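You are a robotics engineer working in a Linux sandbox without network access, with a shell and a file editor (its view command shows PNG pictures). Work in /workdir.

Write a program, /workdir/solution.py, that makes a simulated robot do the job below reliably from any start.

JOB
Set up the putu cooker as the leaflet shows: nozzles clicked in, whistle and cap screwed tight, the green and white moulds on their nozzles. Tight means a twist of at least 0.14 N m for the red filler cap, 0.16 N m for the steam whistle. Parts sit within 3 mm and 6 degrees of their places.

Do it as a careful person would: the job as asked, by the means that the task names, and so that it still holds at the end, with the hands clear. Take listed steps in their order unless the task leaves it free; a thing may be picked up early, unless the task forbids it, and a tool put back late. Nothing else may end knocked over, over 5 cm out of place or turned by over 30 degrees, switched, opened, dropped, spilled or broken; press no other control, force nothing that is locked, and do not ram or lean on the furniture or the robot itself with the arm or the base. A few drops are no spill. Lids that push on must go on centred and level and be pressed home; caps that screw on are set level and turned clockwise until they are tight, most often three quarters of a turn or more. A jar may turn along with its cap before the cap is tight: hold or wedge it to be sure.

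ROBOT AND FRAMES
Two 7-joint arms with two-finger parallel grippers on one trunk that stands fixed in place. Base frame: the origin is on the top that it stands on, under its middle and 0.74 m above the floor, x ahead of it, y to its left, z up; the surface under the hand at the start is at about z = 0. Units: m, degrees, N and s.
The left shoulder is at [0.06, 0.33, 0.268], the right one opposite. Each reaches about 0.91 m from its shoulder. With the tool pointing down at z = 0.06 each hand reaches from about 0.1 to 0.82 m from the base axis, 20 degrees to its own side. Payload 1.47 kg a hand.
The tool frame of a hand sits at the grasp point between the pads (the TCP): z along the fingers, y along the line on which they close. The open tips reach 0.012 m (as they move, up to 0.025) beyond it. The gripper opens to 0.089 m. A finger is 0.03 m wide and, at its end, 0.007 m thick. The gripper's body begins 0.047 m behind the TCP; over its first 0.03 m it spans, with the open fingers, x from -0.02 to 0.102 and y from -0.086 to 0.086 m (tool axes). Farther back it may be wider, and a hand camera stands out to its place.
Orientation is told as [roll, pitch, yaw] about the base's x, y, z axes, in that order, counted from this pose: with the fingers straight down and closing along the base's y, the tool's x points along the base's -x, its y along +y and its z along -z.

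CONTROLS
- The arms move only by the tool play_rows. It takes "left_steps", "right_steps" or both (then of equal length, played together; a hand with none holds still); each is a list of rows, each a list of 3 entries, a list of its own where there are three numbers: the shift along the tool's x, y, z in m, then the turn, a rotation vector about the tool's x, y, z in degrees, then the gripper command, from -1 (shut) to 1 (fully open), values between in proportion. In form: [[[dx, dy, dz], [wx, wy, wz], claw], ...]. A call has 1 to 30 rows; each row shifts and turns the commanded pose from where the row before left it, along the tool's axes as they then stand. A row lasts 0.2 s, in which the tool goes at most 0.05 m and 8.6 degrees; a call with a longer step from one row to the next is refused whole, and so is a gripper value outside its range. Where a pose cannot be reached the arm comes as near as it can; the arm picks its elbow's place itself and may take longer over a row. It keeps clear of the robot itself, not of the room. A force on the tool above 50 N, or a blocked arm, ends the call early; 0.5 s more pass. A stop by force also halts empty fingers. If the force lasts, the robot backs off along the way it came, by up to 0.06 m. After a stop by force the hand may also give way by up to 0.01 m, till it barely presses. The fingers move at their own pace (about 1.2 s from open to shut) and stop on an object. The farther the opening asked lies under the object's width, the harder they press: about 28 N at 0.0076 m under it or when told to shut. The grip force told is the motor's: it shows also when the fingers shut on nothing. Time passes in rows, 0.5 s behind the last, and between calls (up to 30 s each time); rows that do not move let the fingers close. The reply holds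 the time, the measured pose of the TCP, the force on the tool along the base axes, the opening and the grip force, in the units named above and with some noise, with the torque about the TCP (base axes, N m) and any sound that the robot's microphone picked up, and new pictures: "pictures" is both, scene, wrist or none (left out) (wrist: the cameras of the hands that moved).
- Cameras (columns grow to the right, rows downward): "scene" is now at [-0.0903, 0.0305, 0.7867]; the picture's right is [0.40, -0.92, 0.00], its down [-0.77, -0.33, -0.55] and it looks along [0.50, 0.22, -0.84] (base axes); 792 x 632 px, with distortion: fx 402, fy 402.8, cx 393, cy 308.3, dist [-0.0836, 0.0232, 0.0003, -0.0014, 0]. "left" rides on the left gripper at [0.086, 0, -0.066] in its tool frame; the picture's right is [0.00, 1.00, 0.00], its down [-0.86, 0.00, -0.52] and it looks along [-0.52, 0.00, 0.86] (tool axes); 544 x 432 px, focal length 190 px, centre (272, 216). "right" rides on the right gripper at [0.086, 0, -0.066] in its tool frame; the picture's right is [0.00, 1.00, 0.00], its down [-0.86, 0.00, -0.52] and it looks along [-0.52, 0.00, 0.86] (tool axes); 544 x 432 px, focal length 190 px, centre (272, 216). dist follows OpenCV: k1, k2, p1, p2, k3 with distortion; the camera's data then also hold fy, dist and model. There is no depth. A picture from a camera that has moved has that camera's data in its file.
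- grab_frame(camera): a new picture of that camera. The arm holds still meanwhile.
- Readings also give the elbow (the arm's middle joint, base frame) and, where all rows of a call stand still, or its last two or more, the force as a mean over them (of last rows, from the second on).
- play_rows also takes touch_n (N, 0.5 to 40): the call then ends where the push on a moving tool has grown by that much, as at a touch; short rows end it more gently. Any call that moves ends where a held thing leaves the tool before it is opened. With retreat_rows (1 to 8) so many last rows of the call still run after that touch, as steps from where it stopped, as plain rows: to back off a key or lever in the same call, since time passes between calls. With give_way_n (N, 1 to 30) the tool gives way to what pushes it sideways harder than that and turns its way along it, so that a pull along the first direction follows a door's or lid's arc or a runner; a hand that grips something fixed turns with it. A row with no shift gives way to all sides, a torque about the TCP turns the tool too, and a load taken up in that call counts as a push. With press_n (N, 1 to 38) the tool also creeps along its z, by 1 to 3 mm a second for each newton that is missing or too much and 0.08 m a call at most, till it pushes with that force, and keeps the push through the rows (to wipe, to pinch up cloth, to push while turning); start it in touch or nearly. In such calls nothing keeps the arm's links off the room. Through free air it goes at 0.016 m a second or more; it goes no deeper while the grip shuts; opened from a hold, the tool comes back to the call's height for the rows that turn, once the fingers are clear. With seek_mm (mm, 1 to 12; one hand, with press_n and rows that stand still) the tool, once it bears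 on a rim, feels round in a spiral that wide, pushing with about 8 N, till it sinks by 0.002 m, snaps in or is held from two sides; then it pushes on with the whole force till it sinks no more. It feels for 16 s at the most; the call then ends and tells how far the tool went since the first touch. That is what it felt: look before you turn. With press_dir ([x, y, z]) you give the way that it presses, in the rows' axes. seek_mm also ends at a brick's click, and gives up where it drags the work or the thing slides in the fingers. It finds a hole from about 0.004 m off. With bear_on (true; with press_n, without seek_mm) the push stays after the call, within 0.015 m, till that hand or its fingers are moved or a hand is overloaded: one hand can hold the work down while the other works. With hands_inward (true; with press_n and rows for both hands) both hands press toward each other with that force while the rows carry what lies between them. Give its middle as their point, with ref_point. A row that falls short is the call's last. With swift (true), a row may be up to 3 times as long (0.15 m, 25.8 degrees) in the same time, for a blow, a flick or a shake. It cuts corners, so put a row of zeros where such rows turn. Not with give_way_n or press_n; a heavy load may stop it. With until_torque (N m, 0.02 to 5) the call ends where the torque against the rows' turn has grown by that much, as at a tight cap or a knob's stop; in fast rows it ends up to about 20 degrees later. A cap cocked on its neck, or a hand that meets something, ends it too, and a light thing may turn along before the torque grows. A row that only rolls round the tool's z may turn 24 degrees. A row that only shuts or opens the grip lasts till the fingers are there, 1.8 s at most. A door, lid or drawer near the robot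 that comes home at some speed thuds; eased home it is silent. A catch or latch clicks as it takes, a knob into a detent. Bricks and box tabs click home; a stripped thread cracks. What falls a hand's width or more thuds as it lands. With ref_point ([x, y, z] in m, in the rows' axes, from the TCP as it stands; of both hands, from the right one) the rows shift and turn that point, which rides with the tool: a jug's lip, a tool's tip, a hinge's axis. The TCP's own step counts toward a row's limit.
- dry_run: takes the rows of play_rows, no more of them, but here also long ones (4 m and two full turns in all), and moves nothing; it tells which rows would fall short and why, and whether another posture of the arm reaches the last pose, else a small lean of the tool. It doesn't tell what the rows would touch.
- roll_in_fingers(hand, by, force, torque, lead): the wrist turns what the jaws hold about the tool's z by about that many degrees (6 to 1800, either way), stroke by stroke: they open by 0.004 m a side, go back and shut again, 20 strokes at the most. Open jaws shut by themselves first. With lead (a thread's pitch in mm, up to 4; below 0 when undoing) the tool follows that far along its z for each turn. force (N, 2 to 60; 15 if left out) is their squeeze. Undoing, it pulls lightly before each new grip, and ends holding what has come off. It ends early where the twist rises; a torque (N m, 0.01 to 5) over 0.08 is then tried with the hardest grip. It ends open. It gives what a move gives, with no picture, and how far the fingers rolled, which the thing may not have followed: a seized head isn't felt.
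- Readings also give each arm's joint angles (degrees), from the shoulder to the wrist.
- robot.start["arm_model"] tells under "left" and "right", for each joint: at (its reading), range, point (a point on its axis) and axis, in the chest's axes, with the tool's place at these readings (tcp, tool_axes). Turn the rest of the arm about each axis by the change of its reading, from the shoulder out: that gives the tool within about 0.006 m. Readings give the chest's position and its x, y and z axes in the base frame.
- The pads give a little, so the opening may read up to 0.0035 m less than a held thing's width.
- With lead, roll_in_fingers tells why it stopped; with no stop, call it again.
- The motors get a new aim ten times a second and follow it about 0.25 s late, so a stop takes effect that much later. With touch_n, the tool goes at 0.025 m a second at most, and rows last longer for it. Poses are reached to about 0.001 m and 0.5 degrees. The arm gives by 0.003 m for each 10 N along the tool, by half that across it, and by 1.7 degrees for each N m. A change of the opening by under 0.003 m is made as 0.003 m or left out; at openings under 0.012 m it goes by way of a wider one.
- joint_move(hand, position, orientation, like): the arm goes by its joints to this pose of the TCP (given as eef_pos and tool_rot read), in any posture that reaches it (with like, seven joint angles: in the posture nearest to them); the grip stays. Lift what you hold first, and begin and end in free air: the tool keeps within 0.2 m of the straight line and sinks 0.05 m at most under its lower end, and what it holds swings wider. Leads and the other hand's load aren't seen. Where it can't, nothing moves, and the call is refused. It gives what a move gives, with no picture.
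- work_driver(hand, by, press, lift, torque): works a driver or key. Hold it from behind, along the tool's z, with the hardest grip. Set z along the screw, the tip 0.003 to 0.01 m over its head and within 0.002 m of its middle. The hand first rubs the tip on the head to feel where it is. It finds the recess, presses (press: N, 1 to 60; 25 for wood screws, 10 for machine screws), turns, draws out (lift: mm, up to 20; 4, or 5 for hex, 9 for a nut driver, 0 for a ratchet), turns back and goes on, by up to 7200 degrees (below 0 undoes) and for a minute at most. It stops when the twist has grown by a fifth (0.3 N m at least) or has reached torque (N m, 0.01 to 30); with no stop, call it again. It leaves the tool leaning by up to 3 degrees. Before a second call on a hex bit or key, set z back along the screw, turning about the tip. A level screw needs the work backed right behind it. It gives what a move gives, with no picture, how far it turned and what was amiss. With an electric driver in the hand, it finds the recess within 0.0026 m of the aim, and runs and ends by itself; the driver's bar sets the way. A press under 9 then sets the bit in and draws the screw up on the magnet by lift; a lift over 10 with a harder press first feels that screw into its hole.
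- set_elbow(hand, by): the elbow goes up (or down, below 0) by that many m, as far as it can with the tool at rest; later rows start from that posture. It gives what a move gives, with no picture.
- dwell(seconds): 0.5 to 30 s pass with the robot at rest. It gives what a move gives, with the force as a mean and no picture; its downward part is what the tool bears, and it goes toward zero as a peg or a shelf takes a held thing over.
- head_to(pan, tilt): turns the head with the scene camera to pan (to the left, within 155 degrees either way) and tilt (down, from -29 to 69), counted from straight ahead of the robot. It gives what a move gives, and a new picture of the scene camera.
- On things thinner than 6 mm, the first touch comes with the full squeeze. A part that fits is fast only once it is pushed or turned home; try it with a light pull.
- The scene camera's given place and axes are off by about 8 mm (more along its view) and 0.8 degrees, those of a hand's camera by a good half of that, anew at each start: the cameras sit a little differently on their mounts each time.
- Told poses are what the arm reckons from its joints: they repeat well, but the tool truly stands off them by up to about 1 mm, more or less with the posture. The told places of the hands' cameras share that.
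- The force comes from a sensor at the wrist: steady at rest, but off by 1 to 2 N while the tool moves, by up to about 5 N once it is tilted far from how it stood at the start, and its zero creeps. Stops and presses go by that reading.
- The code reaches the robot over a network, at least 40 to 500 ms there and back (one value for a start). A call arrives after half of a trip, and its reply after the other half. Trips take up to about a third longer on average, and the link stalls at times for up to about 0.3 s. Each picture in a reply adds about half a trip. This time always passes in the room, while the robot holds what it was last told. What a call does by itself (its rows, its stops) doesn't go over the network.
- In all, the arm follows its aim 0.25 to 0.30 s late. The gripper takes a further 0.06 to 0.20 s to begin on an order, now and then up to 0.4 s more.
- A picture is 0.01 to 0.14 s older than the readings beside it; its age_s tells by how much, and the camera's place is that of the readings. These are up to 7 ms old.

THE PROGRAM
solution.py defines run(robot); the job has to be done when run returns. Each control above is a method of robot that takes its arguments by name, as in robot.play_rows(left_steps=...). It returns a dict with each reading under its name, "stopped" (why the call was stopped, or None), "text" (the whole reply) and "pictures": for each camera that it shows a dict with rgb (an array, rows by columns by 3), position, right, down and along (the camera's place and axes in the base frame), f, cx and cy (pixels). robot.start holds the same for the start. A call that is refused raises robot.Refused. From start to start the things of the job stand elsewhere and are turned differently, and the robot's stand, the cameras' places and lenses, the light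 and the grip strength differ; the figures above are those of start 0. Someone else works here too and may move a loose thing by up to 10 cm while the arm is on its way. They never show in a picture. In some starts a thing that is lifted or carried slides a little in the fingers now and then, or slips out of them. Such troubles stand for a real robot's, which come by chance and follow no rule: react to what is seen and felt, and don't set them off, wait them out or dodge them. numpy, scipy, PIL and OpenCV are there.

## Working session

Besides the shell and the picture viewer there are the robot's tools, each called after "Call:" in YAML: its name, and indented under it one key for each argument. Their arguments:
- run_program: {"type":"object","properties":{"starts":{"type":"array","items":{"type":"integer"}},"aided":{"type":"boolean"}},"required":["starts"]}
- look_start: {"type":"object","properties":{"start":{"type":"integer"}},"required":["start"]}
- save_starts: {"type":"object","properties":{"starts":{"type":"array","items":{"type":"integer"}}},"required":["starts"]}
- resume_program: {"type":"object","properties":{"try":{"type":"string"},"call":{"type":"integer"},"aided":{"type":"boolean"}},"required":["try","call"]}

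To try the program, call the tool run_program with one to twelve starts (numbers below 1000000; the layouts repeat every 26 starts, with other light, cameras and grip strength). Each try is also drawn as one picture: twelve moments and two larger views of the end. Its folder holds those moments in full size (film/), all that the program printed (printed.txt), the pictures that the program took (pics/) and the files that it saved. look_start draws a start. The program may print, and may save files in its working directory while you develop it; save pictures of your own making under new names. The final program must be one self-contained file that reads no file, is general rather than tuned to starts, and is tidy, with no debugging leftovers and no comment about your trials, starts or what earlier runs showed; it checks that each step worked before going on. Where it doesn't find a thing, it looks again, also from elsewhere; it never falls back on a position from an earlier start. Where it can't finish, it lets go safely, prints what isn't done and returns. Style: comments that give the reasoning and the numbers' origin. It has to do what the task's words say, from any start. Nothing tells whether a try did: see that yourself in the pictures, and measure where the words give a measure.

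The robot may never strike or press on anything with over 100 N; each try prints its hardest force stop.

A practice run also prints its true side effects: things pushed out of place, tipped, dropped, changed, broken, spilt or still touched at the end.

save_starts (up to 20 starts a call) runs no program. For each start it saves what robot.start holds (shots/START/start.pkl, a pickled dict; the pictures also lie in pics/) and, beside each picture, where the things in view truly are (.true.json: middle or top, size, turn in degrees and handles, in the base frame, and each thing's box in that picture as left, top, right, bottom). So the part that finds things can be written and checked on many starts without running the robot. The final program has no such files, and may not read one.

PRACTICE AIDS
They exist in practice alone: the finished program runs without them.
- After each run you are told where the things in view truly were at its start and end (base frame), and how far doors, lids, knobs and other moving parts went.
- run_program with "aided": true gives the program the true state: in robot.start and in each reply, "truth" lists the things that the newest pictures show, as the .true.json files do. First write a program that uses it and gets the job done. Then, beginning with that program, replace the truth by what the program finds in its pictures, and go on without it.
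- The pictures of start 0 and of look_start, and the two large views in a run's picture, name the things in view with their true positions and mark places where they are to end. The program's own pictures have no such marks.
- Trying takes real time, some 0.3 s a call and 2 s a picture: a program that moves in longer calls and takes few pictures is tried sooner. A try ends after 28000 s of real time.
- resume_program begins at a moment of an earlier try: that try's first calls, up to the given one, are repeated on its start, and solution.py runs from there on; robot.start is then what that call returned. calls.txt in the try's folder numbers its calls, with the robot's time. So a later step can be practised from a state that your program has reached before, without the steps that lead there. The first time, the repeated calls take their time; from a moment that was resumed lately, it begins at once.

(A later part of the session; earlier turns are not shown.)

```bash
cd /workdir && cat src/i_job.py && cat dbg.py dev.py resume.py ed.py build.py
```

```text
# ---------------------------------------------------------------- the job

LEAD_MM = {"cap": 3., "whistle": 1.4}       # how far each sinks in a turn
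TORQUE = .25        # N m: half as much again as the 0.16 that the job asks for
# The push that sets a part on. A nozzle's stem is tight in its socket; the boiler slides at 5 to 10 N sideways.
PUSH = {"cap": 5, "whistle": 5, "nozzle": 15, "mould": 5}
# Where to try a part that meets the rim: twice by sight, then in rings. The whistle has the least play, 0.7 mm.
PECKS = np.vstack([np.zeros((2, 3)), circle(.0011, 0, 6), circle(.0022, 0, 12)])


class Job:
    """The state of the work, and its steps."""

    def __init__(self, robot):
        self.arms = [Arm(robot, hand) for hand in ("left", "right")]
        self.room = Room([arm.chain.shoulder for arm in self.arms])
        self.arm = None                 # the arm at work
        self.grip = self.taken = None   # how it holds its part, and the stance in which it took it
        self.lost = None                # a part that has left the fingers, as it was last held
        self.fast = []                  # the stations whose part has been tightened or pressed home
        # The head looks at the middle of the work. Till the shelves are seen, keep to 0.15 beyond that.
        head = robot.start["pictures"]["scene"]
        eye, along = np.array(head["position"]), np.array(head["along"])
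        self.middle = self.last_seen = eye - along * eye[2] / along[2]
        self.room.back = self.middle[0] + .15

    def look(self, point, distance, count, slant=22):
        return look(self.room, self.arm, point, distance, count, slant)

    def use(self, *points):
        """Work with the arm that reaches all of these points best; the other one gets out of its way.

        Up to 0.6 from its shoulder an arm works at ease, and there is no cause to change.
        """
        def stretch(arm):
            return max(.6, *(math.dist(p[:2], arm.chain.shoulder[:2]) for p in points)) - .03 * (arm is self.arm)

        arm = min(self.arms, key=stretch)
        if arm is not self.arm:
            park(self.room, self.arms[arm is self.arms[0]])
            self.arm = arm
        if self.room.boiler and not arm.calibrated:
            self.calibrate()

    # ------------------------------------------------------------ finding things

    def calibrate(self):
        """Calibrate the hand camera on the boiler. False if that can't be seen where it was thought to be."""
        views = self.look(self.room.boiler.p + .1 * UP, .16, 5)
        found = calibrate(views, self.room.boiler, self.room.fitted) if len(views) >= 3 else None
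        if found:
            (self.arm.mount, self.room.boiler), self.arm.calibrated = found, True
        return bool(found)

    def overview(self, offsets):
        """Views from 0.45 away of places along the top; each takes in about 0.4 to all sides."""
        return [view for dy in offsets for view in self.look(self.middle + [0, dy, 0], .45, 2)]

    def find_boiler(self, views=()):
        """Find the boiler wherever it is."""
        before = self.room.boiler
        for offsets in ((), (0,), (.3, -.3)):
            views = [*views, *self.overview(offsets)]
            for self.room.boiler in boiler_guesses(views, self.room.fitted)[:2]:
                if self.calibrate():
                    return
            self.room.boiler = before
        raise Setback("the boiler isn't to be seen")

    def survey(self):
        """Find the boiler, the shelves, the board, the tray and, roughly, the parts."""
        room = self.room
        self.use(self.middle)
        views = self.overview((.22, -.22))
        room.board = find_board(views, self.middle, .45, range(0, 180, 3))
        if room.board:
            room.back = find_back(views, room.board) or room.back
        self.find_boiler(views)
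        for view in views:
            view.mount(self.arm.mount)
        notice(room, views, self.middle, np.array([.3, .6]))
        room.tray = find_tray(room.loose)
        if room.board:
            views = self.look(room.board.p, .28, 4)
            room.board = find_board(views, room.board.p, .02, room.board.yaw + np.arange(-4, 4.1, .5)) or room.board
            notice(room, views, room.board.p, .22)
        return True

    def track(self, views):
        """Bring the boiler's pose up to date from these views, or else seek it. False if it had to be sought."""
        in_hand = [self.arm.held.moved(view.tool) for view in views if self.arm.held]
        poses = list(filter(None, (track_boiler(view, self.room.boiler, self.room.fitted, in_hand[k:k + 1])
                                   for k, view in enumerate(views))))
        if poses:
            turns = [(pose.yaw - poses[0].yaw + 180) % 360 - 180 for pose in poses]
            self.room.boiler = flat_pose(*np.mean([pose.p[:2] for pose in poses], 0), poses[0].yaw + np.mean(turns))
        elif not self.calibrate():
            self.find_boiler()
        return bool(poses)

    def search(self, wanted):
        """Look over the top, first where a part was last seen, till the test wanted() holds."""
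        room = self.room
        places = lattice([room.back - .14, room.back - .40], room.boiler.p[1] + np.linspace(-.6, .6, 5), [0])
        places = sorted(places, key=lambda place: np.linalg.norm(place - self.last_seen))
        for place in [self.last_seen * [1, 1, 0]] + places:
            self.use(place)
            notice(room, self.look(place + room.ground(place) * UP, .28, 4), place, .2)
            if wanted():
                return
        raise Setback("it isn't to be seen anywhere on the top")

    def find(self, station):
        """A loose part for the station, just seen from close by; and those views."""
        room = self.room

        def candidates():
            return [part for part in room.loose if part.kind == station.kind and part.dough in (station.dough, "")]

        def trouble(part):
            """First those that are surely right, stand up, and are near the boiler."""
            return (2 * (part.dough != station.dough) + .4 * (part.tilt > 60) + math.dist(part.foot, room.boiler.p)
                    + room.doubt * room.dice.random() / 2)

        if self.lost:
            # Even if there is another one to go on with, this one may lie in the way.
            count, self.last_seen, self.lost = len(candidates()), self.lost.centre, None
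            self.search(lambda: len(candidates()) > count)
        for _ in range(4):
            if not candidates():
                self.search(candidates)
            part = min(candidates(), key=trouble)
            self.use(part.foot, station.moved(room.boiler).foot)
            self.last_seen = part.centre
            views = self.look(part.centre, .2 if part.kind == "mould" else .16, 3, 30)
            if len(views) < 2:
                room.forget(part)
            seen = [other for other in notice(room, views, part.centre, .13) if other.name == station.name]
            nearest = min(seen, key=lambda other: math.dist(other.centre, part.centre), default=None)
            if nearest and math.dist(nearest.centre, part.centre) < .03:
                return nearest, views
        raise Setback("it doesn't stay in sight")

    # ------------------------------------------------------------ taking and putting down

    def pick_up(self, station):
        part, views = self.find(station)
        room, arm = self.room, self.arm
        grip, stance = plan_pick(room, arm, part, station)
        self.come_over(grip, stance)
        # The last look comes as late as can be: someone may have moved the part meanwhile.
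        view = arm.view()
        fit, score, _ = refit(room, part, views + [view])
        still_there = agreement(fit, view, room.hidden(view, fit.centre, fit.kind, fit))
        if score < .4 or (still_there is not None and still_there < .4):
            raise Setback("it is no longer where it was")
        pose = aligned(stance.pose, grip.held, fit)
        self.go_in(pose)
        arm.grip(0)
        if abs(arm.width - grip.width) > .003:
            self.let_go(grip.width, -RUN_UP * pose.R[:, 2])
            raise Setback("the fingers didn't close on it as they should")
        arm.held, arm.heard, self.grip, self.taken = grip.held, "", grip, Stance(pose, arm.joints)
        room.forget(part)
        self.carry(arm.aim.shifted(.05 * UP), .01)

    def come_over(self, grip, stance, spare=SPARE):
        """Bring the open fingers to where they can go straight in."""
        self.arm.grip(grip.width + spare)
        travel(self.room, self.arm, stance.posture(self.arm.chain, -RUN_UP * stance.pose.R[:, 2]))

    def go_in(self, pose):
        """Go to a pose round a part, feeling for anything in the way."""
        arm = self.arm
        start = pose.shifted(-RUN_UP * pose.R[:, 2])
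        # The force reads 1 to 2 N off in motion; a stop from that doesn't come twice.
        if not (arm.line(start) and (arm.line(pose, .005, touch_n=3) or arm.line(pose, .002, touch_n=4))):
            arm.line(start)
            raise Setback("the fingers met something")

    def let_go(self, width, way=.06 * UP):
        self.arm.grip(width + SPARE)
        self.arm.held = None
        self.arm.shift(way, .015)

    def holding(self):
        """Whether the part is still between the fingers. If they hold it by another place, it has to be put down."""
        arm = self.arm
        if arm.held and abs(arm.width - self.grip.width) > .004:
            arm.settle()
            if arm.width < .002:
                self.lost, arm.held = arm.held.moved(arm.pose), None
            else:
                self.grip = replace(self.grip, width=arm.width, fits=False)
        return bool(arm.held)

    def carry(self, target, step, **options):
        """Go straight with the part in hand. False if the move was stopped."""
        arrived = self.arm.line(target, step, **options)
        if not self.holding():
            raise Setback("it slipped out of the fingers")
        return arrived

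    def deliver(self, station, by_sight=True):
        """Take the part in hand to its station, or put it down where it can be taken better."""
        room, arm = self.room, self.arm
        grip = replace(self.grip, held=arm.held)
        cost, fitting, relay = plan_places(room, arm, [grip], arm.held.moved(arm.pose), station)
        if not np.isfinite(cost[0]):
            return self.put_down(self.taken)
        if cost[0] < fitting.least[0]:
            return self.put_down(relay.stance(0))
        height = RIM_Z[station.kind] + .03 - REST_Z[station.kind]
        travel(room, arm, fitting.stance(0).posture(arm.chain, height * UP))
        if self.sight() or not by_sight:
            return self.set_on(station)
        self.track(self.look(room.boiler.p + .1 * UP, .2, 2))
        return self.deliver(station, by_sight=False)

    def put_down(self, stance):
        arm = self.arm
        travel(self.room, arm, stance.posture(arm.chain, .04 * UP))
        self.carry(stance.pose.shifted(-.008 * UP), .003, touch_n=3)
        part = arm.held.moved(arm.pose)
        self.let_go(self.grip.width)
        self.room.loose.append(part)

    # ------------------------------------------------------------ fitting

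    def sight(self, foot_z=None):
        """Measure the part in the hand and the boiler in one picture, so that the camera's errors cancel.

        The pads keep the part in their plane; within it, it may have slid and turned. One view tells
        little about its height, so that is taken from a touch if there was one. False if the
        boiler's marks don't show where they were.
        """
        arm = self.arm
        view, part = arm.view(), arm.held.moved(arm.pose)
        jaws = unit(arm.pose.R[:, 1] * [1, 1, 0])
        hidden = self.room.hidden(view, part.centre, part.kind)
        slack = (.003, .001, .002 if foot_z is None else 0, 0, 6, 0)
        fit = fit_part(part if foot_z is None else part.at_height(foot_z), [view], [hidden], (6, 4, 2, 2),
                       np.column_stack([np.cross(jaws, UP), jaws, UP]), slack)
        self.in_hand_score = agreement(fit, view, hidden)
        arm.held = fit.moved(arm.pose.inverse())
        return self.confirm_boiler(view, [fit])

    def confirm_boiler(self, view, in_hand=()):
        """Refine the boiler's pose from a view in which the hand hides much of it. False if it isn't borne out."""
        pose, count = fit_boiler(view, self.room.boiler, self.room.fitted, in_hand)
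        near = count >= 2 and math.dist(pose.p, self.room.boiler.p) < .003
        if near:
            self.room.boiler = pose
        return near

    def foot_z(self):
        return self.arm.held.moved(self.arm.pose).foot[2]

    def set_on(self, station):
        """Lower the part onto its station; where it meets the rim, lift it and try beside."""
        room, arm, kind = self.room, self.arm, station.kind
        rim, rest = RIM_Z[kind], REST_Z[kind]
        for count, offset in enumerate(PECKS):
            part = station.at_height(rest).moved(room.boiler)
            home = aligned(arm.aim, arm.held, part).shifted(offset)
            if not self.grip.fits or room.clearance(home.p[None], home.R[None], arm.width, without=part)[0] < 0:
                self.carry(arm.aim.shifted(.03 * UP), .01)
                raise Setback("as it now sits in the fingers, the hand has no room")
            self.carry(home.shifted((max(self.foot_z(), rim + .003) - rest) * UP), .003)
            for force, step in ((3, .004), (PUSH[kind], .001)):
                if self.foot_z() > rest + .001:
                    self.carry(home.shifted(-.006 * UP), step, touch_n=force)
            if self.foot_z() < (rim + rest) / 2:
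                room.fitted.append(station.at_height(rest))
                return self.let_go(self.grip.width)
            if count == 0:
                self.sight(rim if abs(self.foot_z() - rim) < .003 else None)
            self.carry(arm.aim.shifted(.003 * UP), .003)
        self.carry(arm.aim.shifted(.03 * UP), .01)
        self.grip = replace(self.grip, fits=False)
        raise Setback("it doesn't go onto its station")

    def inspect(self, station):
        """The height of the part on a station. If it is not there, or stands askew, it counts as loose again."""
        room = self.room
        believed = next(part for part in room.fitted if part.same(station))
        self.use(station.moved(room.boiler).foot)
        views = self.look(believed.moved(room.boiler).centre, .17, 2, 30)
        if not self.track(views):
            raise Setback("the boiler didn't show where it was")
        part = believed.moved(room.boiler)
        hidden = [room.hidden(view, part.centre, part.kind, part) for view in views]
        fit = fit_part(part, views, hidden, slack=(.002, .002, .02, 0, 0, 0))
        self.inspect_score = support(fit, views, hidden)[0]
        dough = dough_at(fit, views, hidden) if part.kind == "mould" else ""
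< truncated lines 298-304 >
...s else believed)
        if not stands:
            self.fast.remove(station)
            raise Setback("it doesn't show on its station")
        return fit.foot[2]

    def screw_down(self, station, height):
        """Turn the cap or the whistle clockwise till it is tight, in strokes for which the hand has room.

        Binding can end a stroke too, so a stop counts only if a new grip can't turn it on.
        """
        room, arm, kind, grip = self.room, self.arm, station.kind, FASTENING[station.kind]
        stance = plan_strokes(room, arm, grip, station.at_height(height).moved(room.boiler))
        self.come_over(grip, stance)
        self.confirm_boiler(arm.view())
        start = aligned(stance.pose, grip.held, station.at_height(height).moved(room.boiler))
        self.go_in(start)
        stops = 0
        # The whistle, with the finer thread, takes a little over three turns.
        for _ in range(5 * 360 // STROKE):
            rolled, twisted = arm.roll(by=STROKE, force=30, torque=TORQUE, lead=LEAD_MM[kind])
            stops = twisted * (1 + stops * (rolled < 15))
            if stops == 2 or (arm.stopped and not twisted):
                break
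            height = max(height - LEAD_MM[kind] / 1000 * rolled / 360, SEAT_Z[kind])
            arm.line(aligned(start, grip.held, station.at_height(height).moved(room.boiler)))
        why = arm.stopped
        self.let_go(grip.width, RUN_UP * UP)
        room.fitted[-1] = station.at_height(height)
        if stops < 2:
            raise Setback(f"it didn't get tight ({why})")
        self.fast.append(station)

    def press_home(self, station, height):
        """Press a nozzle harder and harder till it clicks, with the fingertips flat on its flange.

        That also sets it level; between the pads it would follow any side load and end askew.
        """
        room, arm, grip = self.room, self.arm, FASTENING["nozzle"]
        options = Options(room, arm, [grip], [station.moved(room.boiler)], True)
        if not np.isfinite(options.least[0]):
            raise Setback("there is no way to press it")
        self.come_over(grip, options.stance(0), spare=0)
        self.confirm_boiler(arm.view())
        home = aligned(options.stance(0).pose, grip.held, station.moved(room.boiler))
        self.go_in(home.shifted((height + .004 - SEAT_Z["nozzle"]) * UP))
        for force in (20, 30, 39):
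            arm.line(home.shifted(-.02 * UP), .001, touch_n=force)
            # Until it clicks, it stands 3 mm higher.
            height = grip.held.moved(arm.pose).foot[2]
            if "snap" in arm.heard and height < SEAT_Z["nozzle"] + .002:
                break
        arm.shift(RUN_UP * UP, .015)
        if abs(height - SEAT_Z["nozzle"]) > .002:
            raise Setback("it didn't click home")
        room.fitted[-1] = station
        self.fast.append(station)

    def advance(self, station):
        """Take the next step for a station. True once its part is seen to be home."""
        if self.holding():
            self.deliver(station)
        elif not any(part.same(station) for part in self.room.fitted):
            self.pick_up(station)
        else:
            height = self.inspect(station)
            if height < station.foot[2] + .002 and (station in self.fast or station.kind == "mould"):
                self.room.fitted[-1] = station
                return True
            self.fast = [other for other in self.fast if other is not station]
            if station.kind in LEAD_MM:
                self.screw_down(station, height)
            elif station.kind == "nozzle":
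                self.press_home(station, height)
            else:
                self.room.loose.append(self.room.fitted.pop().moved(self.room.boiler))
        return False

    def lay_aside(self):
        """Put down what is still in the hand where it was taken."""
        if self.holding():
            self.put_down(self.taken)
        return True

    def withdraw(self):
        park(self.room, self.arm or self.arms[0])
        return True

    def persist(self, what, step, patience):
        """Repeat a step till it returns True, a little differently after each setback. False if it never does."""
        self.room.doubt = 0
        for _ in range(patience):
            try:
                if step():
                    return True
            except Setback as setback:
                print(f"{what}: {setback}; trying again")
                self.room.doubt = min(self.room.doubt + .3, 1.5)
        return False

    def install(self, station):
        """Work at a station till its part is home. That takes four steps if all goes well."""
        if self.persist(station.name, lambda: self.advance(station), 24):
            return True
        self.persist("laying it aside", self.lay_aside, 3)
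        return False


def run(robot):
    job, done = Job(robot), []
    if job.persist("looking round", job.survey, 3):
        for station in STATIONS:
            # A mould needs its nozzle.
            if station.kind != "mould" or any((other.foot[:2] == station.foot[:2]).all() for other in done):
                done += [station] * job.install(station)
    job.persist("withdrawing", job.withdraw, 3)
    for station in STATIONS:
        if station not in done:
            print(f"not done: the {station.name} at {station.foot[:2]} from the boiler's middle")
# ---- development only
import time as _t, pickle as _pk, traceback as _tb, io as _io
np.set_printoptions(precision=4,suppress=True,linewidth=200)
_NAMES={'cap':'red filler cap','whistle':'steam whistle','nozzle':'steam nozzle','mould':'bamboo'}
_T={'truth':None,'n':0,'pics':0}
class _Spy:
    def __init__(s,r): s._r=r
    def __getattr__(s,k):
        v=getattr(s._r,k)
        if k in('start','Refused'): return v
        def f(*a,**kw):
            _T['n']+=1
            try: d=v(*a,**kw)
            except s._r.Refused as e: _T['n']-=1;P('   REFUSED',k,e,np.round(kw.get('like',0)),'from',_T['job'].arm.joints.round());raise
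            if k=='grab_frame': _T['pics']+=1
            if 'truth' in d and k=='grab_frame': _T['truth']=d['truth']
            if 'time_s' in d: _T['t']=d['time_s']
            if d.get('heard'): P('   heard',d['heard'],k)
            if d.get('stopped') and 'as much as was asked' not in d['stopped'] and 'torque asked' not in d['stopped']: P('   STOPPED',k,d['stopped'])
            return d
        return f
_LOG=open('log.txt','w')
def P(*a): print(f"[{_T['n']} p{_T['pics']} {_T.get('t',0):.0f}s]",*a,file=_LOG,flush=True)
def _err(p):
    T=[t for t in _T['truth'] or [] if _NAMES[p.kind] in t['name']]
    if not T: return ''
    t=min(T,key=lambda t:np.linalg.norm(p.centre-t['centre']));return f"err{((p.centre-t['centre'])*1e3).round(1)} tilt {p.tilt:.1f}/{t['tilt']}"
def _berr(b):
    if b is None: return 'None'
    T=[t for t in _T['truth'] or [] if 'boiler' in t['name']]
    return f"B{b.p[:2]} {b.yaw:.2f}"+(f" err{((b.p-T[0]['centre'])[:2]*1e3).round(1)}" if T else '')
def _wrap(cls,name,after):
    o=getattr(cls,name)
    def f(s,*a,**k):
        r=o(s,*a,**k);after(s,r,*a,**k);return r
    setattr(cls,name,f)
def _loose(s): return [(p.name,p.centre.round(3).tolist(),round(p.tilt)) for p in s.room.loose]
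_wrap(Job,'survey',lambda s,r:P('survey',_berr(s.room.boiler),'back',round(s.room.back,3),'tray',s.room.tray and s.room.tray.p,len(s.room.loose),_loose(s)))
_wrap(Job,'calibrate',lambda s,r:P('calibrate',s.arm.hand,r,s.arm.mount))
_wrap(Job,'find',lambda s,r,st:P('found',r[0].name,r[0].centre,round(r[0].tilt),_err(r[0])))
_wrap(Job,'pick_up',lambda s,r,st:P(' closed',s.arm.hand,'w',s.arm.width,'pitch',round(s.grip.pitch),'cost',round(s.grip.cost,2),'lean',round(angle_between(-s.taken.pose.R[:,2],UP)),s.taken.joints.round()))
def _r(x): return None if x is None else round(float(x),2)
def _sight(s,r,*a):
    h=s.arm.held;g=s.grip.held
    P(' sight',a,r,'score',_r(getattr(s,'in_hand_score',None)),'dfoot',((h.foot-g.foot)*1e3).round(1),'dpitch',round(replace(s.grip,held=h).pitch-s.grip.pitch,1),_err(h.moved(s.arm.pose)),_berr(s.room.boiler))
_wrap(Job,'sight',_sight)
def _line(s,r,t,step=0,**k):
    if k and (s.held or k['touch_n']>10): P('  touch',k['touch_n'],r,'foot',round((s.held or FASTENING['nozzle'].held).moved(s.pose).foot[2],4),s.force)
_wrap(Arm,'line',_line)
_wrap(Job,'put_down',lambda s,r,st:P(' relayed',s.room.loose[-1].centre,round(s.room.loose[-1].tilt)))
_wrap(Job,'inspect',lambda s,r,st:P(' inspect',st.name,round(r,4),'score',_r(getattr(s,'inspect_score',None)),_err(s.room.fitted[-1].moved(s.room.boiler)),_berr(s.room.boiler)))
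_wrap(Job,'search',lambda s,r,w:P(' searched',_loose(s)))
_V=[];_SN=[]
def _pp(p): return None if p is None else (p.kind,p.foot,p.axis,p.dough)
def _po(p): return None if p is None else (p.p,p.R)
def _view(s,r):
    room=_T['job'].room
    _V.append(dict(n=_T['n'],k=_T['pics'],hand=s.hand,pose=_po(s.pose),w=s.width,mount=s.mount,held=_pp(s.held),boiler=_po(room.boiler),board=_po(room.board),back=room.back,
        loose=[_pp(p) for p in room.loose],fitted=[_pp(p) for p in room.fitted],truth=_T['truth'],by=[f.name for f in _tb.extract_stack()[-7:-2] if f.name!='f']))
_wrap(Arm,'view',_view)
_wrap(Job,'__init__',lambda s,r,robot:_T.update(job=s))
_R=[]
def _roll(s,r,**k):
    _R.append(round(r[0]))
    if s.stopped: P(' rolled',sum(_R),_R[-1],s.pose.p,r[1] or s.stopped);_R.clear()
_wrap(Arm,'roll',_roll)
class _PK(_pk.Pickler):
    def persistent_id(s,o):
        if isinstance(o,type) and globals().get(o.__name__) is o: return o.__name__
        if isinstance(o,_Spy): return 'robot'
        if isinstance(o,Part):
            for i,st in enumerate(STATIONS):
                if o is st: return i
def _dumps(o):
    f=_io.BytesIO();_PK(f).dump(o);return f.getvalue()
def _loads(b,robot):
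    class U(_pk.Unpickler):
        def persistent_load(s,k): return STATIONS[k] if isinstance(k,int) else robot if k=='robot' else globals()[k]
    return U(_io.BytesIO(b)).load()
def _guard(name):
    o=getattr(Job,name)
    def g(s,*a):
        if name=='advance': _SN.append((_T['n'],STATIONS.index(a[0]),_dumps(s)))
        try: return o(s,*a)
        except Setback as e: P('SETBACK',*[x.name for x in a],e,'@',[f.name for f in _tb.extract_tb(e.__traceback__) if f.name!='f'][2:]);raise
    setattr(Job,name,g)
for _n in('advance','survey','withdraw','lay_aside'): _guard(_n)
_run=run
def _resumed(robot):
    import base64
    job=_T['job']=_loads(base64.b64decode(SNAP[2]),robot);_T['n']=SNAP[0]
    for st in STATIONS[SNAP[1]:SNAP[1]+SNAP[3]]: print(st.name,job.install(st))
def run(robot):
    t=_t.process_time()
    try:
        (_resumed if 'SNAP' in globals() else _run)(_Spy(robot))
        for v in _V[-1:]:
            if v['truth']: P('final',[(t['name'][-11:],t['tilt'],t['foot_top_z'][0]) for t in v['truth'] if t['name'].startswith(('steam','red f','bamboo'))])
    finally: _pk.dump(_V,open('views.pkl','wb'));_pk.dump(_SN,open('snaps.pkl','wb'));P('end cpu',round(_t.process_time()-t))
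import pickle,json,glob,types,sys,time,cv2,numpy as np
from mont import mont
np.set_printoptions(precision=4,suppress=True,linewidth=170)
S=types.ModuleType('S');sys.modules['S']=S
exec(compile(''.join(open(f).read() for f in sorted(glob.glob('/workdir/src/*.py'))),'S','exec'),S.__dict__)
from scipy.spatial.transform import Rotation as Rot
def toolpose(d,h): return S.Pose(np.array(d[h+'_eef_pos']),Rot.from_euler('xyz',d[h+'_tool_rot'],degrees=True).as_matrix()@S.TOOL_DOWN)
def start(s): return pickle.load(open(f'/workdir/shots/{s}/start.pkl','rb'))
def truths(s):
    th={}
    for c in ['scene','left','right']:
        for t in json.load(open(f'/workdir/shots/{s}/pics/000_{c}.true.json'))['things']: th[(t['name'],tuple(t['centre']))]=t
    return list(th.values())
def bgr(v): return np.clip(v.rgb[:,:,::-1],0,255).astype(np.uint8).copy()
def overlay(v,parts,at=None,size=200,zoom=3,hid=None):
    im=cv2.resize(bgr(v),None,fx=zoom,fy=zoom,interpolation=cv2.INTER_CUBIC)
    for p in parts:
        m=v.silhouette(p,np.full(2,-(zoom-1)/2/zoom),im.shape[:2],zoom);cv2.drawContours(im,cv2.findContours(m,0,1)[0],-1,(255,255,0),1)
    m=cv2.resize(v.hidden if hid is None else hid,None,fx=zoom,fy=zoom,interpolation=0);cv2.drawContours(im,cv2.findContours(m,1,1)[0],-1,(255,0,255),1)
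    if at is None: return im
    c=(v.project(at)*zoom).astype(int);return S.cut(im,c-size//2,(size,size),0)
STARTS=[1,2,3,5,7,8,10,14]
def data(s): return pickle.load(open(f'/workdir/data/D{s}.pkl','rb'))
def view(d,m=np.zeros(6)): return S.View(d['pic'],m,S.Pose(d['p'],d['R']),d['w'])
def alltruth(D):
    th={}
    for d in D:
        for t in d['truth']: th[(t['name'],tuple(np.round(t['centre'],2)))]=t
    return list(th.values())
def one(D,n): return [t for t in alltruth(D) if t['name']==n][0]

def _part(t): return None if t is None else S.Part(*t)
def _pose(t): return None if t is None else S.Pose(*t)
def rundir(r): return glob.glob(f'/workdir/runs/{r}*')[0]
def runviews(r): return pickle.load(open(rundir(r)+'/views.pkl','rb'))
def rview(r,d):
    f=pics(r)[d['k']-1][:-4];j=json.load(open(f+'.json'))
    j['rgb']=cv2.imread(f+'.png')[:,:,::-1];return S.View(j,d['mount'],S.Pose(*d['pose']),d['w'])
def rroom(d):
    room=S.Room([np.array([.06,.33,.268]),np.array([.06,-.33,.268])]);room.boiler=_pose(d['boiler']);room.board=_pose(d['board']);room.back=d['back']
    room.loose=[_part(p) for p in d['loose']];room.fitted=[_part(p) for p in d['fitted']];return room
def pics(r): return sorted((f for f in glob.glob(rundir(r)+'/pics/*.png') if '/000_' not in f),key=lambda f:int(f.split('/')[-1].split('_')[0]))
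import io
def snaps(r): return pickle.load(open(rundir(r)+'/snaps.pkl','rb'))
def loadjob(r,n):
    sn=[s for s in snaps(r) if s[0]<=n][-1]
    class U(pickle.Unpickler):
        def persistent_load(s,k): return S.STATIONS[k] if isinstance(k,int) else None if k=='robot' else getattr(S,k)
    return U(io.BytesIO(sn[2])).load(),S.STATIONS[sn[1]]
# python3 resume.py RUN CALL NSTATIONS [extra.py]: build a solution that goes on from the last step boundary <= CALL
import sys,pickle,base64,os
sn=[s for s in pickle.load(open(f'runs/{sys.argv[1]}/snaps.pkl','rb')) if s[0]<=int(sys.argv[2])][-1]
open('p.py','w').write(f'SNAP=({sn[0]},{sn[1]},{base64.b64encode(sn[2])!r},{sys.argv[3]})\n')
os.system('python3 build.py dbg.py p.py '+' '.join(sys.argv[4:]));print('resume at call',sn[0],'station',sn[1])
def sub(f,a,b):
    f='/workdir/src/'+f;s=open(f).read();assert s.count(a)==1,(f,s.count(a),a);open(f,'w').write(s.replace(a,b))
def block(f,start,end,new):
    f='/workdir/src/'+f;s=open(f).read();i=s.index(start);j=s.index(end,i) if end else len(s);open(f,'w').write(s[:i]+new+s[j:])
import glob,sys
src=''.join(open(f).read() for f in sorted(glob.glob('/workdir/src/*.py')))
for extra in sys.argv[1:]: src+='\n\n'+open(extra).read()
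compile(src,'solution','exec');open('/workdir/solution.py','w').write(src);print(len(src.splitlines()),'lines')
```

```bash
cd /workdir && cat src/b_vision.py src/c_boiler.py
```

```text
# ---------------------------------------------------------------- pictures

def sample(image, uv):
    return map_coordinates(image, [uv[..., 1], uv[..., 0]], order=1, mode="nearest")


def ramp(value, low, high):
    return np.clip((value - low) / (high - low), 0, 1).astype(np.float32)


def fill_hull(mask, uv):
    """Paint the convex hull of these pixel places, to a sixteenth of a pixel."""
    corners = np.round(np.clip(uv, -2000, 3000) * 16).astype(np.int32)
    cv2.fillConvexPoly(mask, cv2.convexHull(corners), 1, shift=4)


def grown(mask, pixels):
    return cv2.dilate(mask, cv2.getStructuringElement(cv2.MORPH_ELLIPSE, (2 * pixels + 1,) * 2))


def white_balanced(rgb):
    """Take out the colour cast: the top and the boiler, which fill most of a picture, are grey."""
    log = np.log(rgb[::4, ::4] + 6).reshape(-1, 3)
    chroma = (log[:, [0, 2]] - log[:, [1]])[log.mean(1) > math.log(55)]
    cast = np.array([.03, -.04])
    for radius in (.2, .12, .08, .06):
        near = chroma[np.linalg.norm(chroma - cast, axis=1) < radius]
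        if len(near) > 50:
            cast = np.median(near, axis=0)
    return rgb * np.exp([-cast[0], 0, -cast[1]]).astype(np.float32)


class View:
    """A picture as a pinhole view, with maps (0 to 1) of the colours that matter."""

    def __init__(self, picture, mount, tool, width):
        self.focal = np.array([picture["f"], picture.get("fy", picture["f"])])
        self.middle = np.array([picture["cx"], picture["cy"]])
        rgb = picture["rgb"]
        axes = np.column_stack([picture["right"], picture["down"], picture["along"]])
        self.told = Pose(np.asarray(picture["position"], float), Rotation.from_matrix(axes).as_matrix())
        self.mount(mount)
        self.tool = tool
        self.shape = rgb.shape[:2]
        self.rgb = white_balanced(cv2.GaussianBlur(rgb.astype(np.float32), (0, 0), .7))
        self.grey = self.rgb.mean(2)
        r, g, b = cv2.split(self.rgb)
        # Brass and bamboo lack blue far more than wood does. Brightness counts only up to a
        # middle grey, so that the pale highlights on brass still pass.
        yellow = (g - b - .5 * np.abs(r - g)) / (np.minimum(g, 120) + 10)
        self.brass = ramp(yellow, .16, .30) * ramp((r - g) / (g + 10), -.08, 0)
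        self.bamboo = ramp(yellow, .09, .17) * ramp((r - g) / (g + 10), -.05, .03)
        self.red = ramp((r - g - np.abs(g - b)) / (r + 10), .18, .42)
        self.green = ramp((g - r) / (g + 10), .05, .2) * ramp((g - b) / (g + 10), .15, .3)
        self.wood = ramp((r - b) / (r + 10), .17, .27) * (1 - ramp(yellow, .14, .22)) * (1 - self.red)
        self.hidden = self._gripper_mask(width)

    def mount(self, error):
        """Correct the told pose by a shift and a small turn (rad), both in the camera's axes."""
        self.camera = self.told @ Pose(error[:3], Rotation.from_rotvec(error[3:]).as_matrix())

    def _gripper_mask(self, width):
        mask = np.zeros(self.shape, np.uint8)
        palm = lattice([-.02, .022], [-.086, .086], [-.075, -.045])
        for block in finger_blocks(width) + [palm]:
            fill_hull(mask, self.project(self.tool.apply(block)))
        return grown(mask, 4)

    def colour(self, kind):
        return {"cap": self.red, "mould": self.bamboo}.get(kind, self.brass)

    def project(self, points):
        local = (points - self.camera.p) @ self.camera.R
        return local[..., :2] / np.maximum(local[..., 2:], .005) * self.focal + self.middle

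    def on_level(self, uv, z):
        """Where the ray through a pixel meets the level z, or None if it runs too flat."""
        ray = unit(self.camera.R @ np.append((uv - self.middle) / self.focal, 1))
        return self.camera.p + ray * (z - self.camera.p[2]) / ray[2] if ray[2] < -.25 else None

    def scale(self, point):
        """Pixels to a metre at this point."""
        return self.focal[0] / max((point - self.camera.p) @ self.camera.R[:, 2], .005)

    def inside(self, uv, margin=3):
        return ((uv >= margin) & (uv <= np.array(self.shape[::-1]) - 1 - margin)).all(-1)

    def shows(self, points, hidden=None):
        uv = self.project(points)
        return self.inside(uv) & (sample(self.hidden if hidden is None else hidden, uv) == 0)

    def silhouette(self, part, corner=np.zeros(2), shape=None, zoom=1):
        """The part's mask, in the whole picture or in a window from corner on."""
        mask = np.zeros(shape or self.shape, np.uint8)
        rings = (self.project(part.rings(32)) - corner) * zoom
        for lower, upper in zip(rings, rings[1:]):
            fill_hull(mask, np.vstack([lower, upper]))
        return mask

    def window(self, part, margin):
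        """Corner and shape of the box of pixels round a part."""
        uv = np.clip(self.project(part.rings(12)).reshape(-1, 2), -150, np.array(self.shape[::-1]) + 150)
        corner = np.floor(uv.min(0) - margin).astype(int)
        return corner, tuple((np.ceil(uv.max(0) + margin).astype(int) - corner)[::-1])

    def cover(self, parts, blocks=()):
        """What is hidden, with these parts and convex blocks (by their corners) as well."""
        mask = np.zeros(self.shape, np.uint8)
        for part in parts:
            mask |= self.silhouette(part)
        for block in blocks:
            if ((block - self.camera.p) @ self.camera.R[:, 2]).min() > .01:
                fill_hull(mask, self.project(block))
        return grown(mask, 2) | self.hidden

    def rectified(self, image, xs, ys, z):
        """The image as seen on a grid of the level z (rows along x), and where it is known."""
        points = lattice(xs, ys, [z]).reshape(len(xs), len(ys), 3)
        return sample(image, self.project(points)), self.shows(points)


def cut(image, corner, shape, outside):
    """A window of an image that may reach over its border."""
    shift = np.array([[1., 0, -corner[0]], [0, 1., -corner[1]]])
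    return cv2.warpAffine(image, shift, shape[::-1], flags=cv2.INTER_NEAREST, borderValue=outside)


# ---------------------------------------------------------------- outlines

@dataclass
class Edges:
    """Points of a model, and the lines in a view on which they were seen."""
    view: View
    points: np.ndarray
    seen: np.ndarray
    normal: np.ndarray

    def misfit(self, motion=None):
        points = self.points if motion is None else motion.apply(self.points)
        return ((self.view.project(points) - self.seen) * self.normal).sum(1)


def across(view, points, tangents):
    """Pixel places of points on a curve, and the curve's unit normals in the picture."""
    uv = view.project(points)
    along = unit(view.project(points + 1e-4 * tangents) - uv)
    return uv, along[:, ::-1] * [1, -1]


def outline(part, view):
    """Points on the part's outline, their pixel places and their outward normals."""
    eye = part.pose.inverse().apply(view.camera.p)
    step = max(.0012, 2 / view.scale(part.centre))
    points, tangents = [], []
    for radius, height in part.profile:
        ring = circle(radius, height, max(10, int(6.3 * radius / step)))
        points.append(ring)
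        tangents.append(np.cross(UP, ring) / radius)
    for (r0, h0), (r1, h1) in zip(part.profile, part.profile[1:]):
        if h1 - h0 < .003:
            continue
        # A cone's two limbs lie where its tangent plane passes through the eye.
        cosine = (r0 - (r0 - r1) / (h1 - h0) * (eye[2] - h0)) / (math.hypot(*eye[:2]) + 1e-9)
        for side in (-1, 1) if abs(cosine) < 1 else ():
            a = math.atan2(eye[1], eye[0]) + side * math.acos(cosine)
            ends = np.array([[r * math.cos(a), r * math.sin(a), h] for r, h in ((r0, h0), (r1, h1))])
            limb = np.linspace(*ends, int((h1 - h0) / step) + 3)[1:-1]
            points.append(limb)
            tangents.append(np.tile(unit(ends[1] - ends[0]), (len(limb), 1)))
    points = part.pose.apply(np.vstack(points))
    uv, normal = across(view, points, np.vstack(tangents) @ part.pose.R.T)
    corner, shape = view.window(part, 5)
    mask = view.silhouette(part, corner, (3 * shape[0], 3 * shape[1]), zoom=3)
    covered = [sample(mask, (uv + k * normal - corner) * 3).astype(int) for k in (-.8, .8, -3, 3)]
    flip = covered[1] > covered[0]
    keep = (covered[0] != covered[1]) & (np.where(flip, covered[2], covered[3]) == 0)
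    return points[keep], uv[keep], np.where(flip[:, None], -normal, normal)[keep]


def search_lines(uv, normal, reach):
    """Places along each normal, a quarter pixel apart."""
    return uv[:, None] + np.arange(-reach, reach + .01, .25)[None, :, None] * normal[:, None]


def peaks(lines, strength, floor):
    """The strongest place on each line, between the samples, and whether it is a clear one."""
    rows, best = np.arange(len(lines)), strength.argmax(1)
    k = np.clip(best, 1, strength.shape[1] - 2)
    before, at, after = strength[rows, k - 1], strength[rows, k], strength[rows, k + 1]
    shift = np.clip(.5 * (before - after) / np.minimum(before - 2 * at + after, -1e-9), -1, 1)
    return lines[rows, k] + shift[:, None] * (lines[:, 1] - lines[:, 0]), (best == k) & (at > floor)


def colour_edges(view, colour, points, uv, normal, reach, hidden):
    """Where the colour ends along each normal; the steepest change in RGB pins the place."""
    keep = view.inside(uv) & (sample(hidden, uv) == 0)
    points, uv, normal = points[keep], uv[keep], normal[keep]
    lines, n = search_lines(uv, normal, reach), normal[:, None]
    drop = sum(sample(colour, lines - k * n) - sample(colour, lines + k * n) for k in (1.5, 2.5)) / 2
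    steep = np.sqrt(sum((sample(view.rgb[..., c], lines + .6 * n) - sample(view.rgb[..., c], lines - .6 * n)) ** 2
                        for c in range(3)))
    seen, clear = peaks(lines, ramp(drop, .25, .8) * steep, 2)
    clear &= sample(hidden, seen + 2 * normal) == 0
    return Edges(view, points[clear], seen[clear], normal[clear])


def level_circle(view, centre, radius, axes=np.eye(3)):
    """Points of a circle, their pixel places and their outward normals."""
    ring = circle(radius, 0, 32)
    points = centre + ring @ axes.T
    uv, normal = across(view, points, np.cross(UP, ring) / radius @ axes.T)
    return points, uv, normal * np.sign(((uv - view.project(centre)) * normal).sum(1))[:, None]


def rim_edges(view, centre, radius, reach, hidden):
    """Where the rim of a dark, level opening shows as a step in brightness."""
    points, uv, normal = level_circle(view, centre, radius)
    keep = view.inside(uv) & (sample(hidden, uv) == 0)
    points, uv, normal = points[keep], uv[keep], normal[keep]
    lines, n = search_lines(uv, normal, reach), normal[:, None]
    rise = sample(view.grey, lines + .6 * n) - sample(view.grey, lines - .6 * n)
    seen, clear = peaks(lines, rise, 5)
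    return Edges(view, points[clear], seen[clear], normal[clear])


def top_disc(part, view):
    """The rim of a nozzle's black opening or a mould's dough, if the top faces the camera.

    The normals point inwards, that is, out of the part's colour.
    """
    if part.kind not in TOP_DISC or unit(view.camera.p - part.top) @ part.axis < .45:
        return None
    if TOP_DISC[part.kind] * view.scale(part.top) < 2.5:
        return None
    points, uv, normal = level_circle(view, part.top, TOP_DISC[part.kind], part.pose.R)
    return points, uv, -normal


def part_edges(part, view, reach, hidden):
    curves = [outline(part, view), top_disc(part, view)]
    return [colour_edges(view, view.colour(part.kind), *curve, reach, hidden) for curve in curves if curve]


def robust_fit(residuals, size, scale):
    return least_squares(residuals, np.zeros(size), loss="cauchy", f_scale=scale, x_scale=1e-3, max_nfev=12).x


def fit_part(part, views, hidden, reaches=(5, 3, 2, 2), axes=np.eye(3), slack=(.02,) * 3 + (30,) * 3):
    """Move a part till its outline lies on the edges in all views.

    slack tells how far it is expected to shift along and turn about the axes;
    0 holds it. A move of that size weighs as much as a misfit of five pixels.
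    """
    first, slack = part, np.array(slack, float) * np.repeat([1, math.pi / 180], 3)
    free = np.flatnonzero(slack)
    total = np.zeros(len(free))

    def motion(x):
        full = np.zeros(6)
        full[free] = x
        R = Rotation.from_rotvec(axes @ full[3:]).as_matrix()
        return Pose(first.centre + axes @ full[:3] - R @ first.centre, R)

    for reach in reaches:
        edges = [e for view, mask in zip(views, hidden) for e in part_edges(part, view, reach, mask)]
        if sum(len(e.points) for e in edges) < 12:
            break
        back = motion(total).inverse()

        def residuals(x):
            step = motion(total + x) @ back
            prior = np.repeat((total + x) / slack[free], 25)
            return np.concatenate([e.misfit(step) for e in edges] + [prior])

        total = total + robust_fit(residuals, len(free), reach / 3)
        part = first.moved(motion(total))
    return part


def agreement(part, view, hidden):
    """The share of the part's outline (and top disc) on which a view shows an edge of its colour.

    None if the view shows too little of it. Edges may lie 1.2 pixels or 0.9 mm off.
    """
    tolerance = max(1.2, .0009 * view.scale(part.centre))
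    shown = borne_out = total = 0
    for points, uv, normal in filter(None, (outline(part, view), top_disc(part, view))):
        keep = view.inside(uv) & (sample(hidden, uv) == 0) & (sample(hidden, uv + 3 * normal) == 0)
        edges = colour_edges(view, view.colour(part.kind), points[keep], uv[keep], normal[keep],
                             tolerance + 1, hidden)
        borne_out += ramp(np.abs(edges.misfit()), tolerance + .5, tolerance - .5).sum()
        shown, total = shown + keep.sum(), total + len(uv)
    return float(borne_out / shown) if shown >= max(12, .35 * total) else None


def support(part, views, hidden):
    """The agreement over the views that show the part, with weight on the worst, and their number."""
    scores = [s for s in (agreement(part, v, h) for v, h in zip(views, hidden)) if s is not None]
    return ((np.mean(scores) + min(scores)) / 2 if scores else 0.), len(scores)


# The tilts in which each part rests on a flat surface or against an edge.
REST_TILTS = {"cap": (0, 28, 60, 90), "whistle": (0, 75, 97, 115), "nozzle": (0, 35, 65, 95, 123),
              "mould": (0, 90)}


def match_part(kind, views, hidden, near, reach, levels):
    """The best match for a part with its middle within reach of near, at one of these heights.

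    For each axis the outline is slid over every view at once; the best few are then fitted.
    Returns the part and its support.
    """
    steps = np.arange(-reach, reach + 1e-6, .002)
    centres = lattice(near[0] + steps, near[1] + steps, levels)
    middle = centres.mean(0)
    maps = []
    for view, mask in zip(views, hidden):
        shifts = view.project(centres) - view.project(middle)
        evidence = (2 * view.colour(kind) - 1) * (mask == 0)
        maps.append((view, evidence.astype(np.float32), shifts, int(min(np.abs(shifts).max(), 120)) + 2))
    ranked = []
    for tilt in REST_TILTS[kind]:
        for azimuth in np.linspace(0, 360, max(1, round(18 * math.sin(math.radians(tilt)))), endpoint=False):
            guess = Part(kind, middle, UP).centred(middle, direction(tilt, azimuth))
            total = np.zeros(len(centres))
            for view, evidence, shifts, pad in maps:
                corner, shape = view.window(guess, 4)
                mask = view.silhouette(guess, corner, shape)
                field = cut(evidence, corner - pad, (shape[0] + 2 * pad, shape[1] + 2 * pad), 0)
                scores = cv2.matchTemplate(field, mask.astype(np.float32), cv2.TM_CCORR)
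                total += sample(scores, shifts + pad) / view.scale(middle) ** 2
            ranked.append((total.max(), guess.centred(centres[total.argmax()], guess.axis)))
    ranked.sort(key=lambda entry: -entry[0])
    tried = []
    for _, guess in ranked:
        if len(tried) < 3 and all(angle_between(guess.axis, other.axis) > 30 for other in tried):
            tried.append(guess)
    fits = [fit_part(guess, views, hidden) for guess in tried]
    return max(((part, support(part, views, hidden)[0]) for part in fits), key=lambda entry: entry[1])


# ---------------------------------------------------------------- finding the boiler

CELL = .002     # the grid on which pictures are laid flat


def grid_about(centre, reach):
    """The grid's x and y values within reach (one number, or one for each) of a place."""
    return [c + np.arange(-r, r + 1e-6, CELL) for c, r in zip(centre, np.broadcast_to(reach, 2))]


def ring_mean(image, inner, outer):
    """The mean between two radii round each cell of the grid."""
    steps = np.arange(-round(outer / CELL), round(outer / CELL) + 1) * CELL
    radius = np.hypot(*np.meshgrid(steps, steps))
    kernel = ((radius >= inner) & (radius <= outer)).astype(np.float32)
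    return cv2.filter2D(image, -1, kernel / kernel.sum())


def mark_map(view, mark, xs, ys):
    """How much each place looks like this fitting or part seen from above: 0 to 1, a third where unseen."""
    if mark.kind in ("socket", "neck"):
        grey, known = view.rectified(view.grey, xs, ys, mark.top[2])
        radii = (.004, .007, .016) if mark.kind == "socket" else (.009, .014, .024)
        darkness = 1 - ring_mean(grey, 0, radii[0]) / (ring_mean(grey, *radii[1:]) + 8)
        likeness = ramp(darkness, .05, .7)
    else:
        colour, known = view.rectified(view.colour(mark.kind), xs, ys, mark.centre[2])
        radius = np.median(mark.profile[:, 0])
        likeness = ramp(ring_mean(colour, 0, radius) - 2 * ring_mean(colour, 3 * radius, 4 * radius), 0, 1)
    return np.where(known, np.sqrt(likeness), 1 / 3).astype(np.float32)


def marks_of(fitted):
    """The topmost thing at each of the lid's six places."""
    return list({tuple(part.foot[:2]): part for part in FITTINGS + fitted}.values())


def spot_boiler(view, fitted, centre, reach, yaws):
    """Slide and turn the pattern of the lid's six marks over the flattened view: the best pose and its score."""
    xs, ys = grid_about(centre, np.add(reach, .09))
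    marks = marks_of(fitted)
    maps = {kind: mark_map(view, mark, xs, ys) for kind, mark in {mark.kind: mark for mark in marks}.items()}
    # A camera that is not yet calibrated misjudges the pattern's size by a cell or two.
    maps = {kind: (likeness + grown(likeness, 1) + grown(likeness, 2)) / 3 for kind, likeness in maps.items()}
    rim, best = round(.09 / CELL), (-1, None)
    for yaw in yaws:
        total = 0
        for mark in marks:
            i, j = np.round(turn(UP, yaw) @ mark.foot / CELL).astype(int)[:2] + rim
            total = total + maps[mark.kind][i:i + len(xs) - 2 * rim, j:j + len(ys) - 2 * rim]
        i, j = np.unravel_index(total.argmax(), total.shape)
        if total[i, j] > best[0]:
            best = total[i, j], flat_pose(xs[i + rim], ys[j + rim], yaw)
    return best[1], float(best[0]) / len(marks)


def spot_again(view, boiler, fitted, reach):
    """The same within reach and 15 degrees of an earlier pose."""
    return spot_boiler(view, fitted, boiler.p, reach, boiler.yaw + np.arange(-15, 16, 1.5))


def boiler_guesses(views, fitted):
    """Each view's best pose for the boiler; those that the other views bear out come first."""
    guesses = [spot_boiler(view, fitted, view.tool.p, .35, np.arange(0, 360, 3))[0] for view in views]
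    guesses.sort(key=lambda guess: -sum(spot_again(view, guess, fitted, .012)[1] for view in views))
    return [guess for k, guess in enumerate(guesses)
            if all(np.linalg.norm(guess.apply(STUD + (0,)) - other.apply(STUD + (0,))) > .03 for other in guesses[:k])]


def mark_centres(view, boiler, fitted):
    """Where each mark shows best within 8 mm of its place, as a pair of crossed edges."""
    edges = []
    for mark in (mark.moved(boiler) for mark in marks_of(fitted)):
        xs, ys = grid_about(mark.foot, .04)
        likeness = mark_map(view, mark, xs, ys).ravel()
        places = lattice(xs, ys, [(mark.top if mark.kind in ("socket", "neck") else mark.centre)[2]])
        likeness[np.linalg.norm(places - places.mean(0), axis=1) > .0081] = 0
        if likeness.max() > .55:
            seen = view.project(places[likeness > .9 * likeness.max()].mean(0))
            edges.append(Edges(view, np.tile(places.mean(0), (2, 1)), np.tile(seen, (2, 1)), np.eye(2)))
    return edges


def boiler_edges(view, boiler, fitted, reach, in_hand):
    """The edges of the six marks in a view: the dark bores and neck, or the outlines of what covers them."""
    marks = [mark.moved(boiler) for mark in marks_of(fitted)]
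    edges = []
    for mark in marks:
        nearer = [other for other in marks if other is not mark and other.kind in SEAT_Z]
        hidden = view.cover(nearer + in_hand)
        if mark.kind in ("socket", "neck"):
            # Seen at more than 50 degrees, a bore shows mostly its shiny wall.
            if mark.kind == "neck" or angle_between(unit(view.camera.p - mark.top), UP) < 50:
                edges.append(rim_edges(view, mark.top, TOP_DISC[mark.kind], reach, hidden))
        elif view.shows(mark.top[None])[0]:
            edges += part_edges(mark, view, reach, hidden)
    return edges


def marks_that_fit(view, boiler, fitted, in_hand):
    """How many marks show with twelve edge points or more within 1.2 pixels of their places."""
    return sum((np.abs(e.misfit()) < 1.2).sum() >= 12 for e in boiler_edges(view, boiler, fitted, 2.5, in_hand))


def nudged(boiler, x):
    """The boiler's pose after a shift by x[0], x[1] and a turn that moves its far marks by x[2]."""
    return boiler @ flat_pose(x[0], x[1], math.degrees(x[2] / .08))


def fit_boiler(view, boiler, fitted, in_hand=()):
    """The boiler's pose from one view, beginning within a few millimetres, and the number of marks that fit."""
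    for reach in (5, 3, 2, 1.5):
        edges, back = boiler_edges(view, boiler, fitted, reach, list(in_hand)), boiler.inverse()
        boiler = nudged(boiler, robust_fit(
            lambda x: np.concatenate([e.misfit(nudged(boiler, x) @ back) for e in edges] + [x / .002]), 3, reach / 3))
    return boiler, marks_that_fit(view, boiler, fitted, list(in_hand))


def track_boiler(view, boiler, fitted, in_hand=()):
    """The boiler's pose from one view, if it is still within 25 mm and 15 degrees of the last one; else None."""
    spotted, _ = spot_again(view, boiler, fitted, .025)
    pose, count = max((fit_boiler(view, guess, fitted, in_hand) for guess in (boiler, spotted)), key=lambda fit: fit[1])
    return pose if count >= 3 else None


def calibrate(views, boiler, fitted):
    """How the camera sits on its mount, and the boiler's pose, from views of it from several sides.

    A wrong mount shifts the boiler in a way that turns with the hand, so the two can be told apart;
    the known size of the pattern gives the camera's height. None if under three views bear it out.
    """
    mount = np.zeros(6)
    for view in views:
        view.mount(mount)
    poses = [spot_again(view, boiler, fitted, .03)[0] for view in views]
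    for reach in (None, None, 4, 3, 2, 1.5, 1.5):
        edges = [(e, pose.inverse()) for view, pose in zip(views, poses) for e in
                 (boiler_edges(view, pose, fitted, reach, []) if reach else mark_centres(view, pose, fitted))]

        def residuals(x):
            for view in views:
                view.mount(mount + x[3:])
            pose = nudged(boiler, x)
            # The mount is told to be off by about 3 mm and 0.005 rad in each axis.
            prior = (mount + x[3:]) / np.repeat([.003, .005], 3)
            return np.concatenate([e.misfit(pose @ back) for e, back in edges] + [np.repeat(prior / 4, 16)])

        x = robust_fit(residuals, 9, reach / 3 if reach else 4)
        residuals(x)
        mount, boiler = mount + x[3:], nudged(boiler, x)
        poses = [boiler] * len(views)
    good = sum(marks_that_fit(view, boiler, fitted, []) >= 3 for view in views)
    return (mount, boiler) if good >= 3 else None
```

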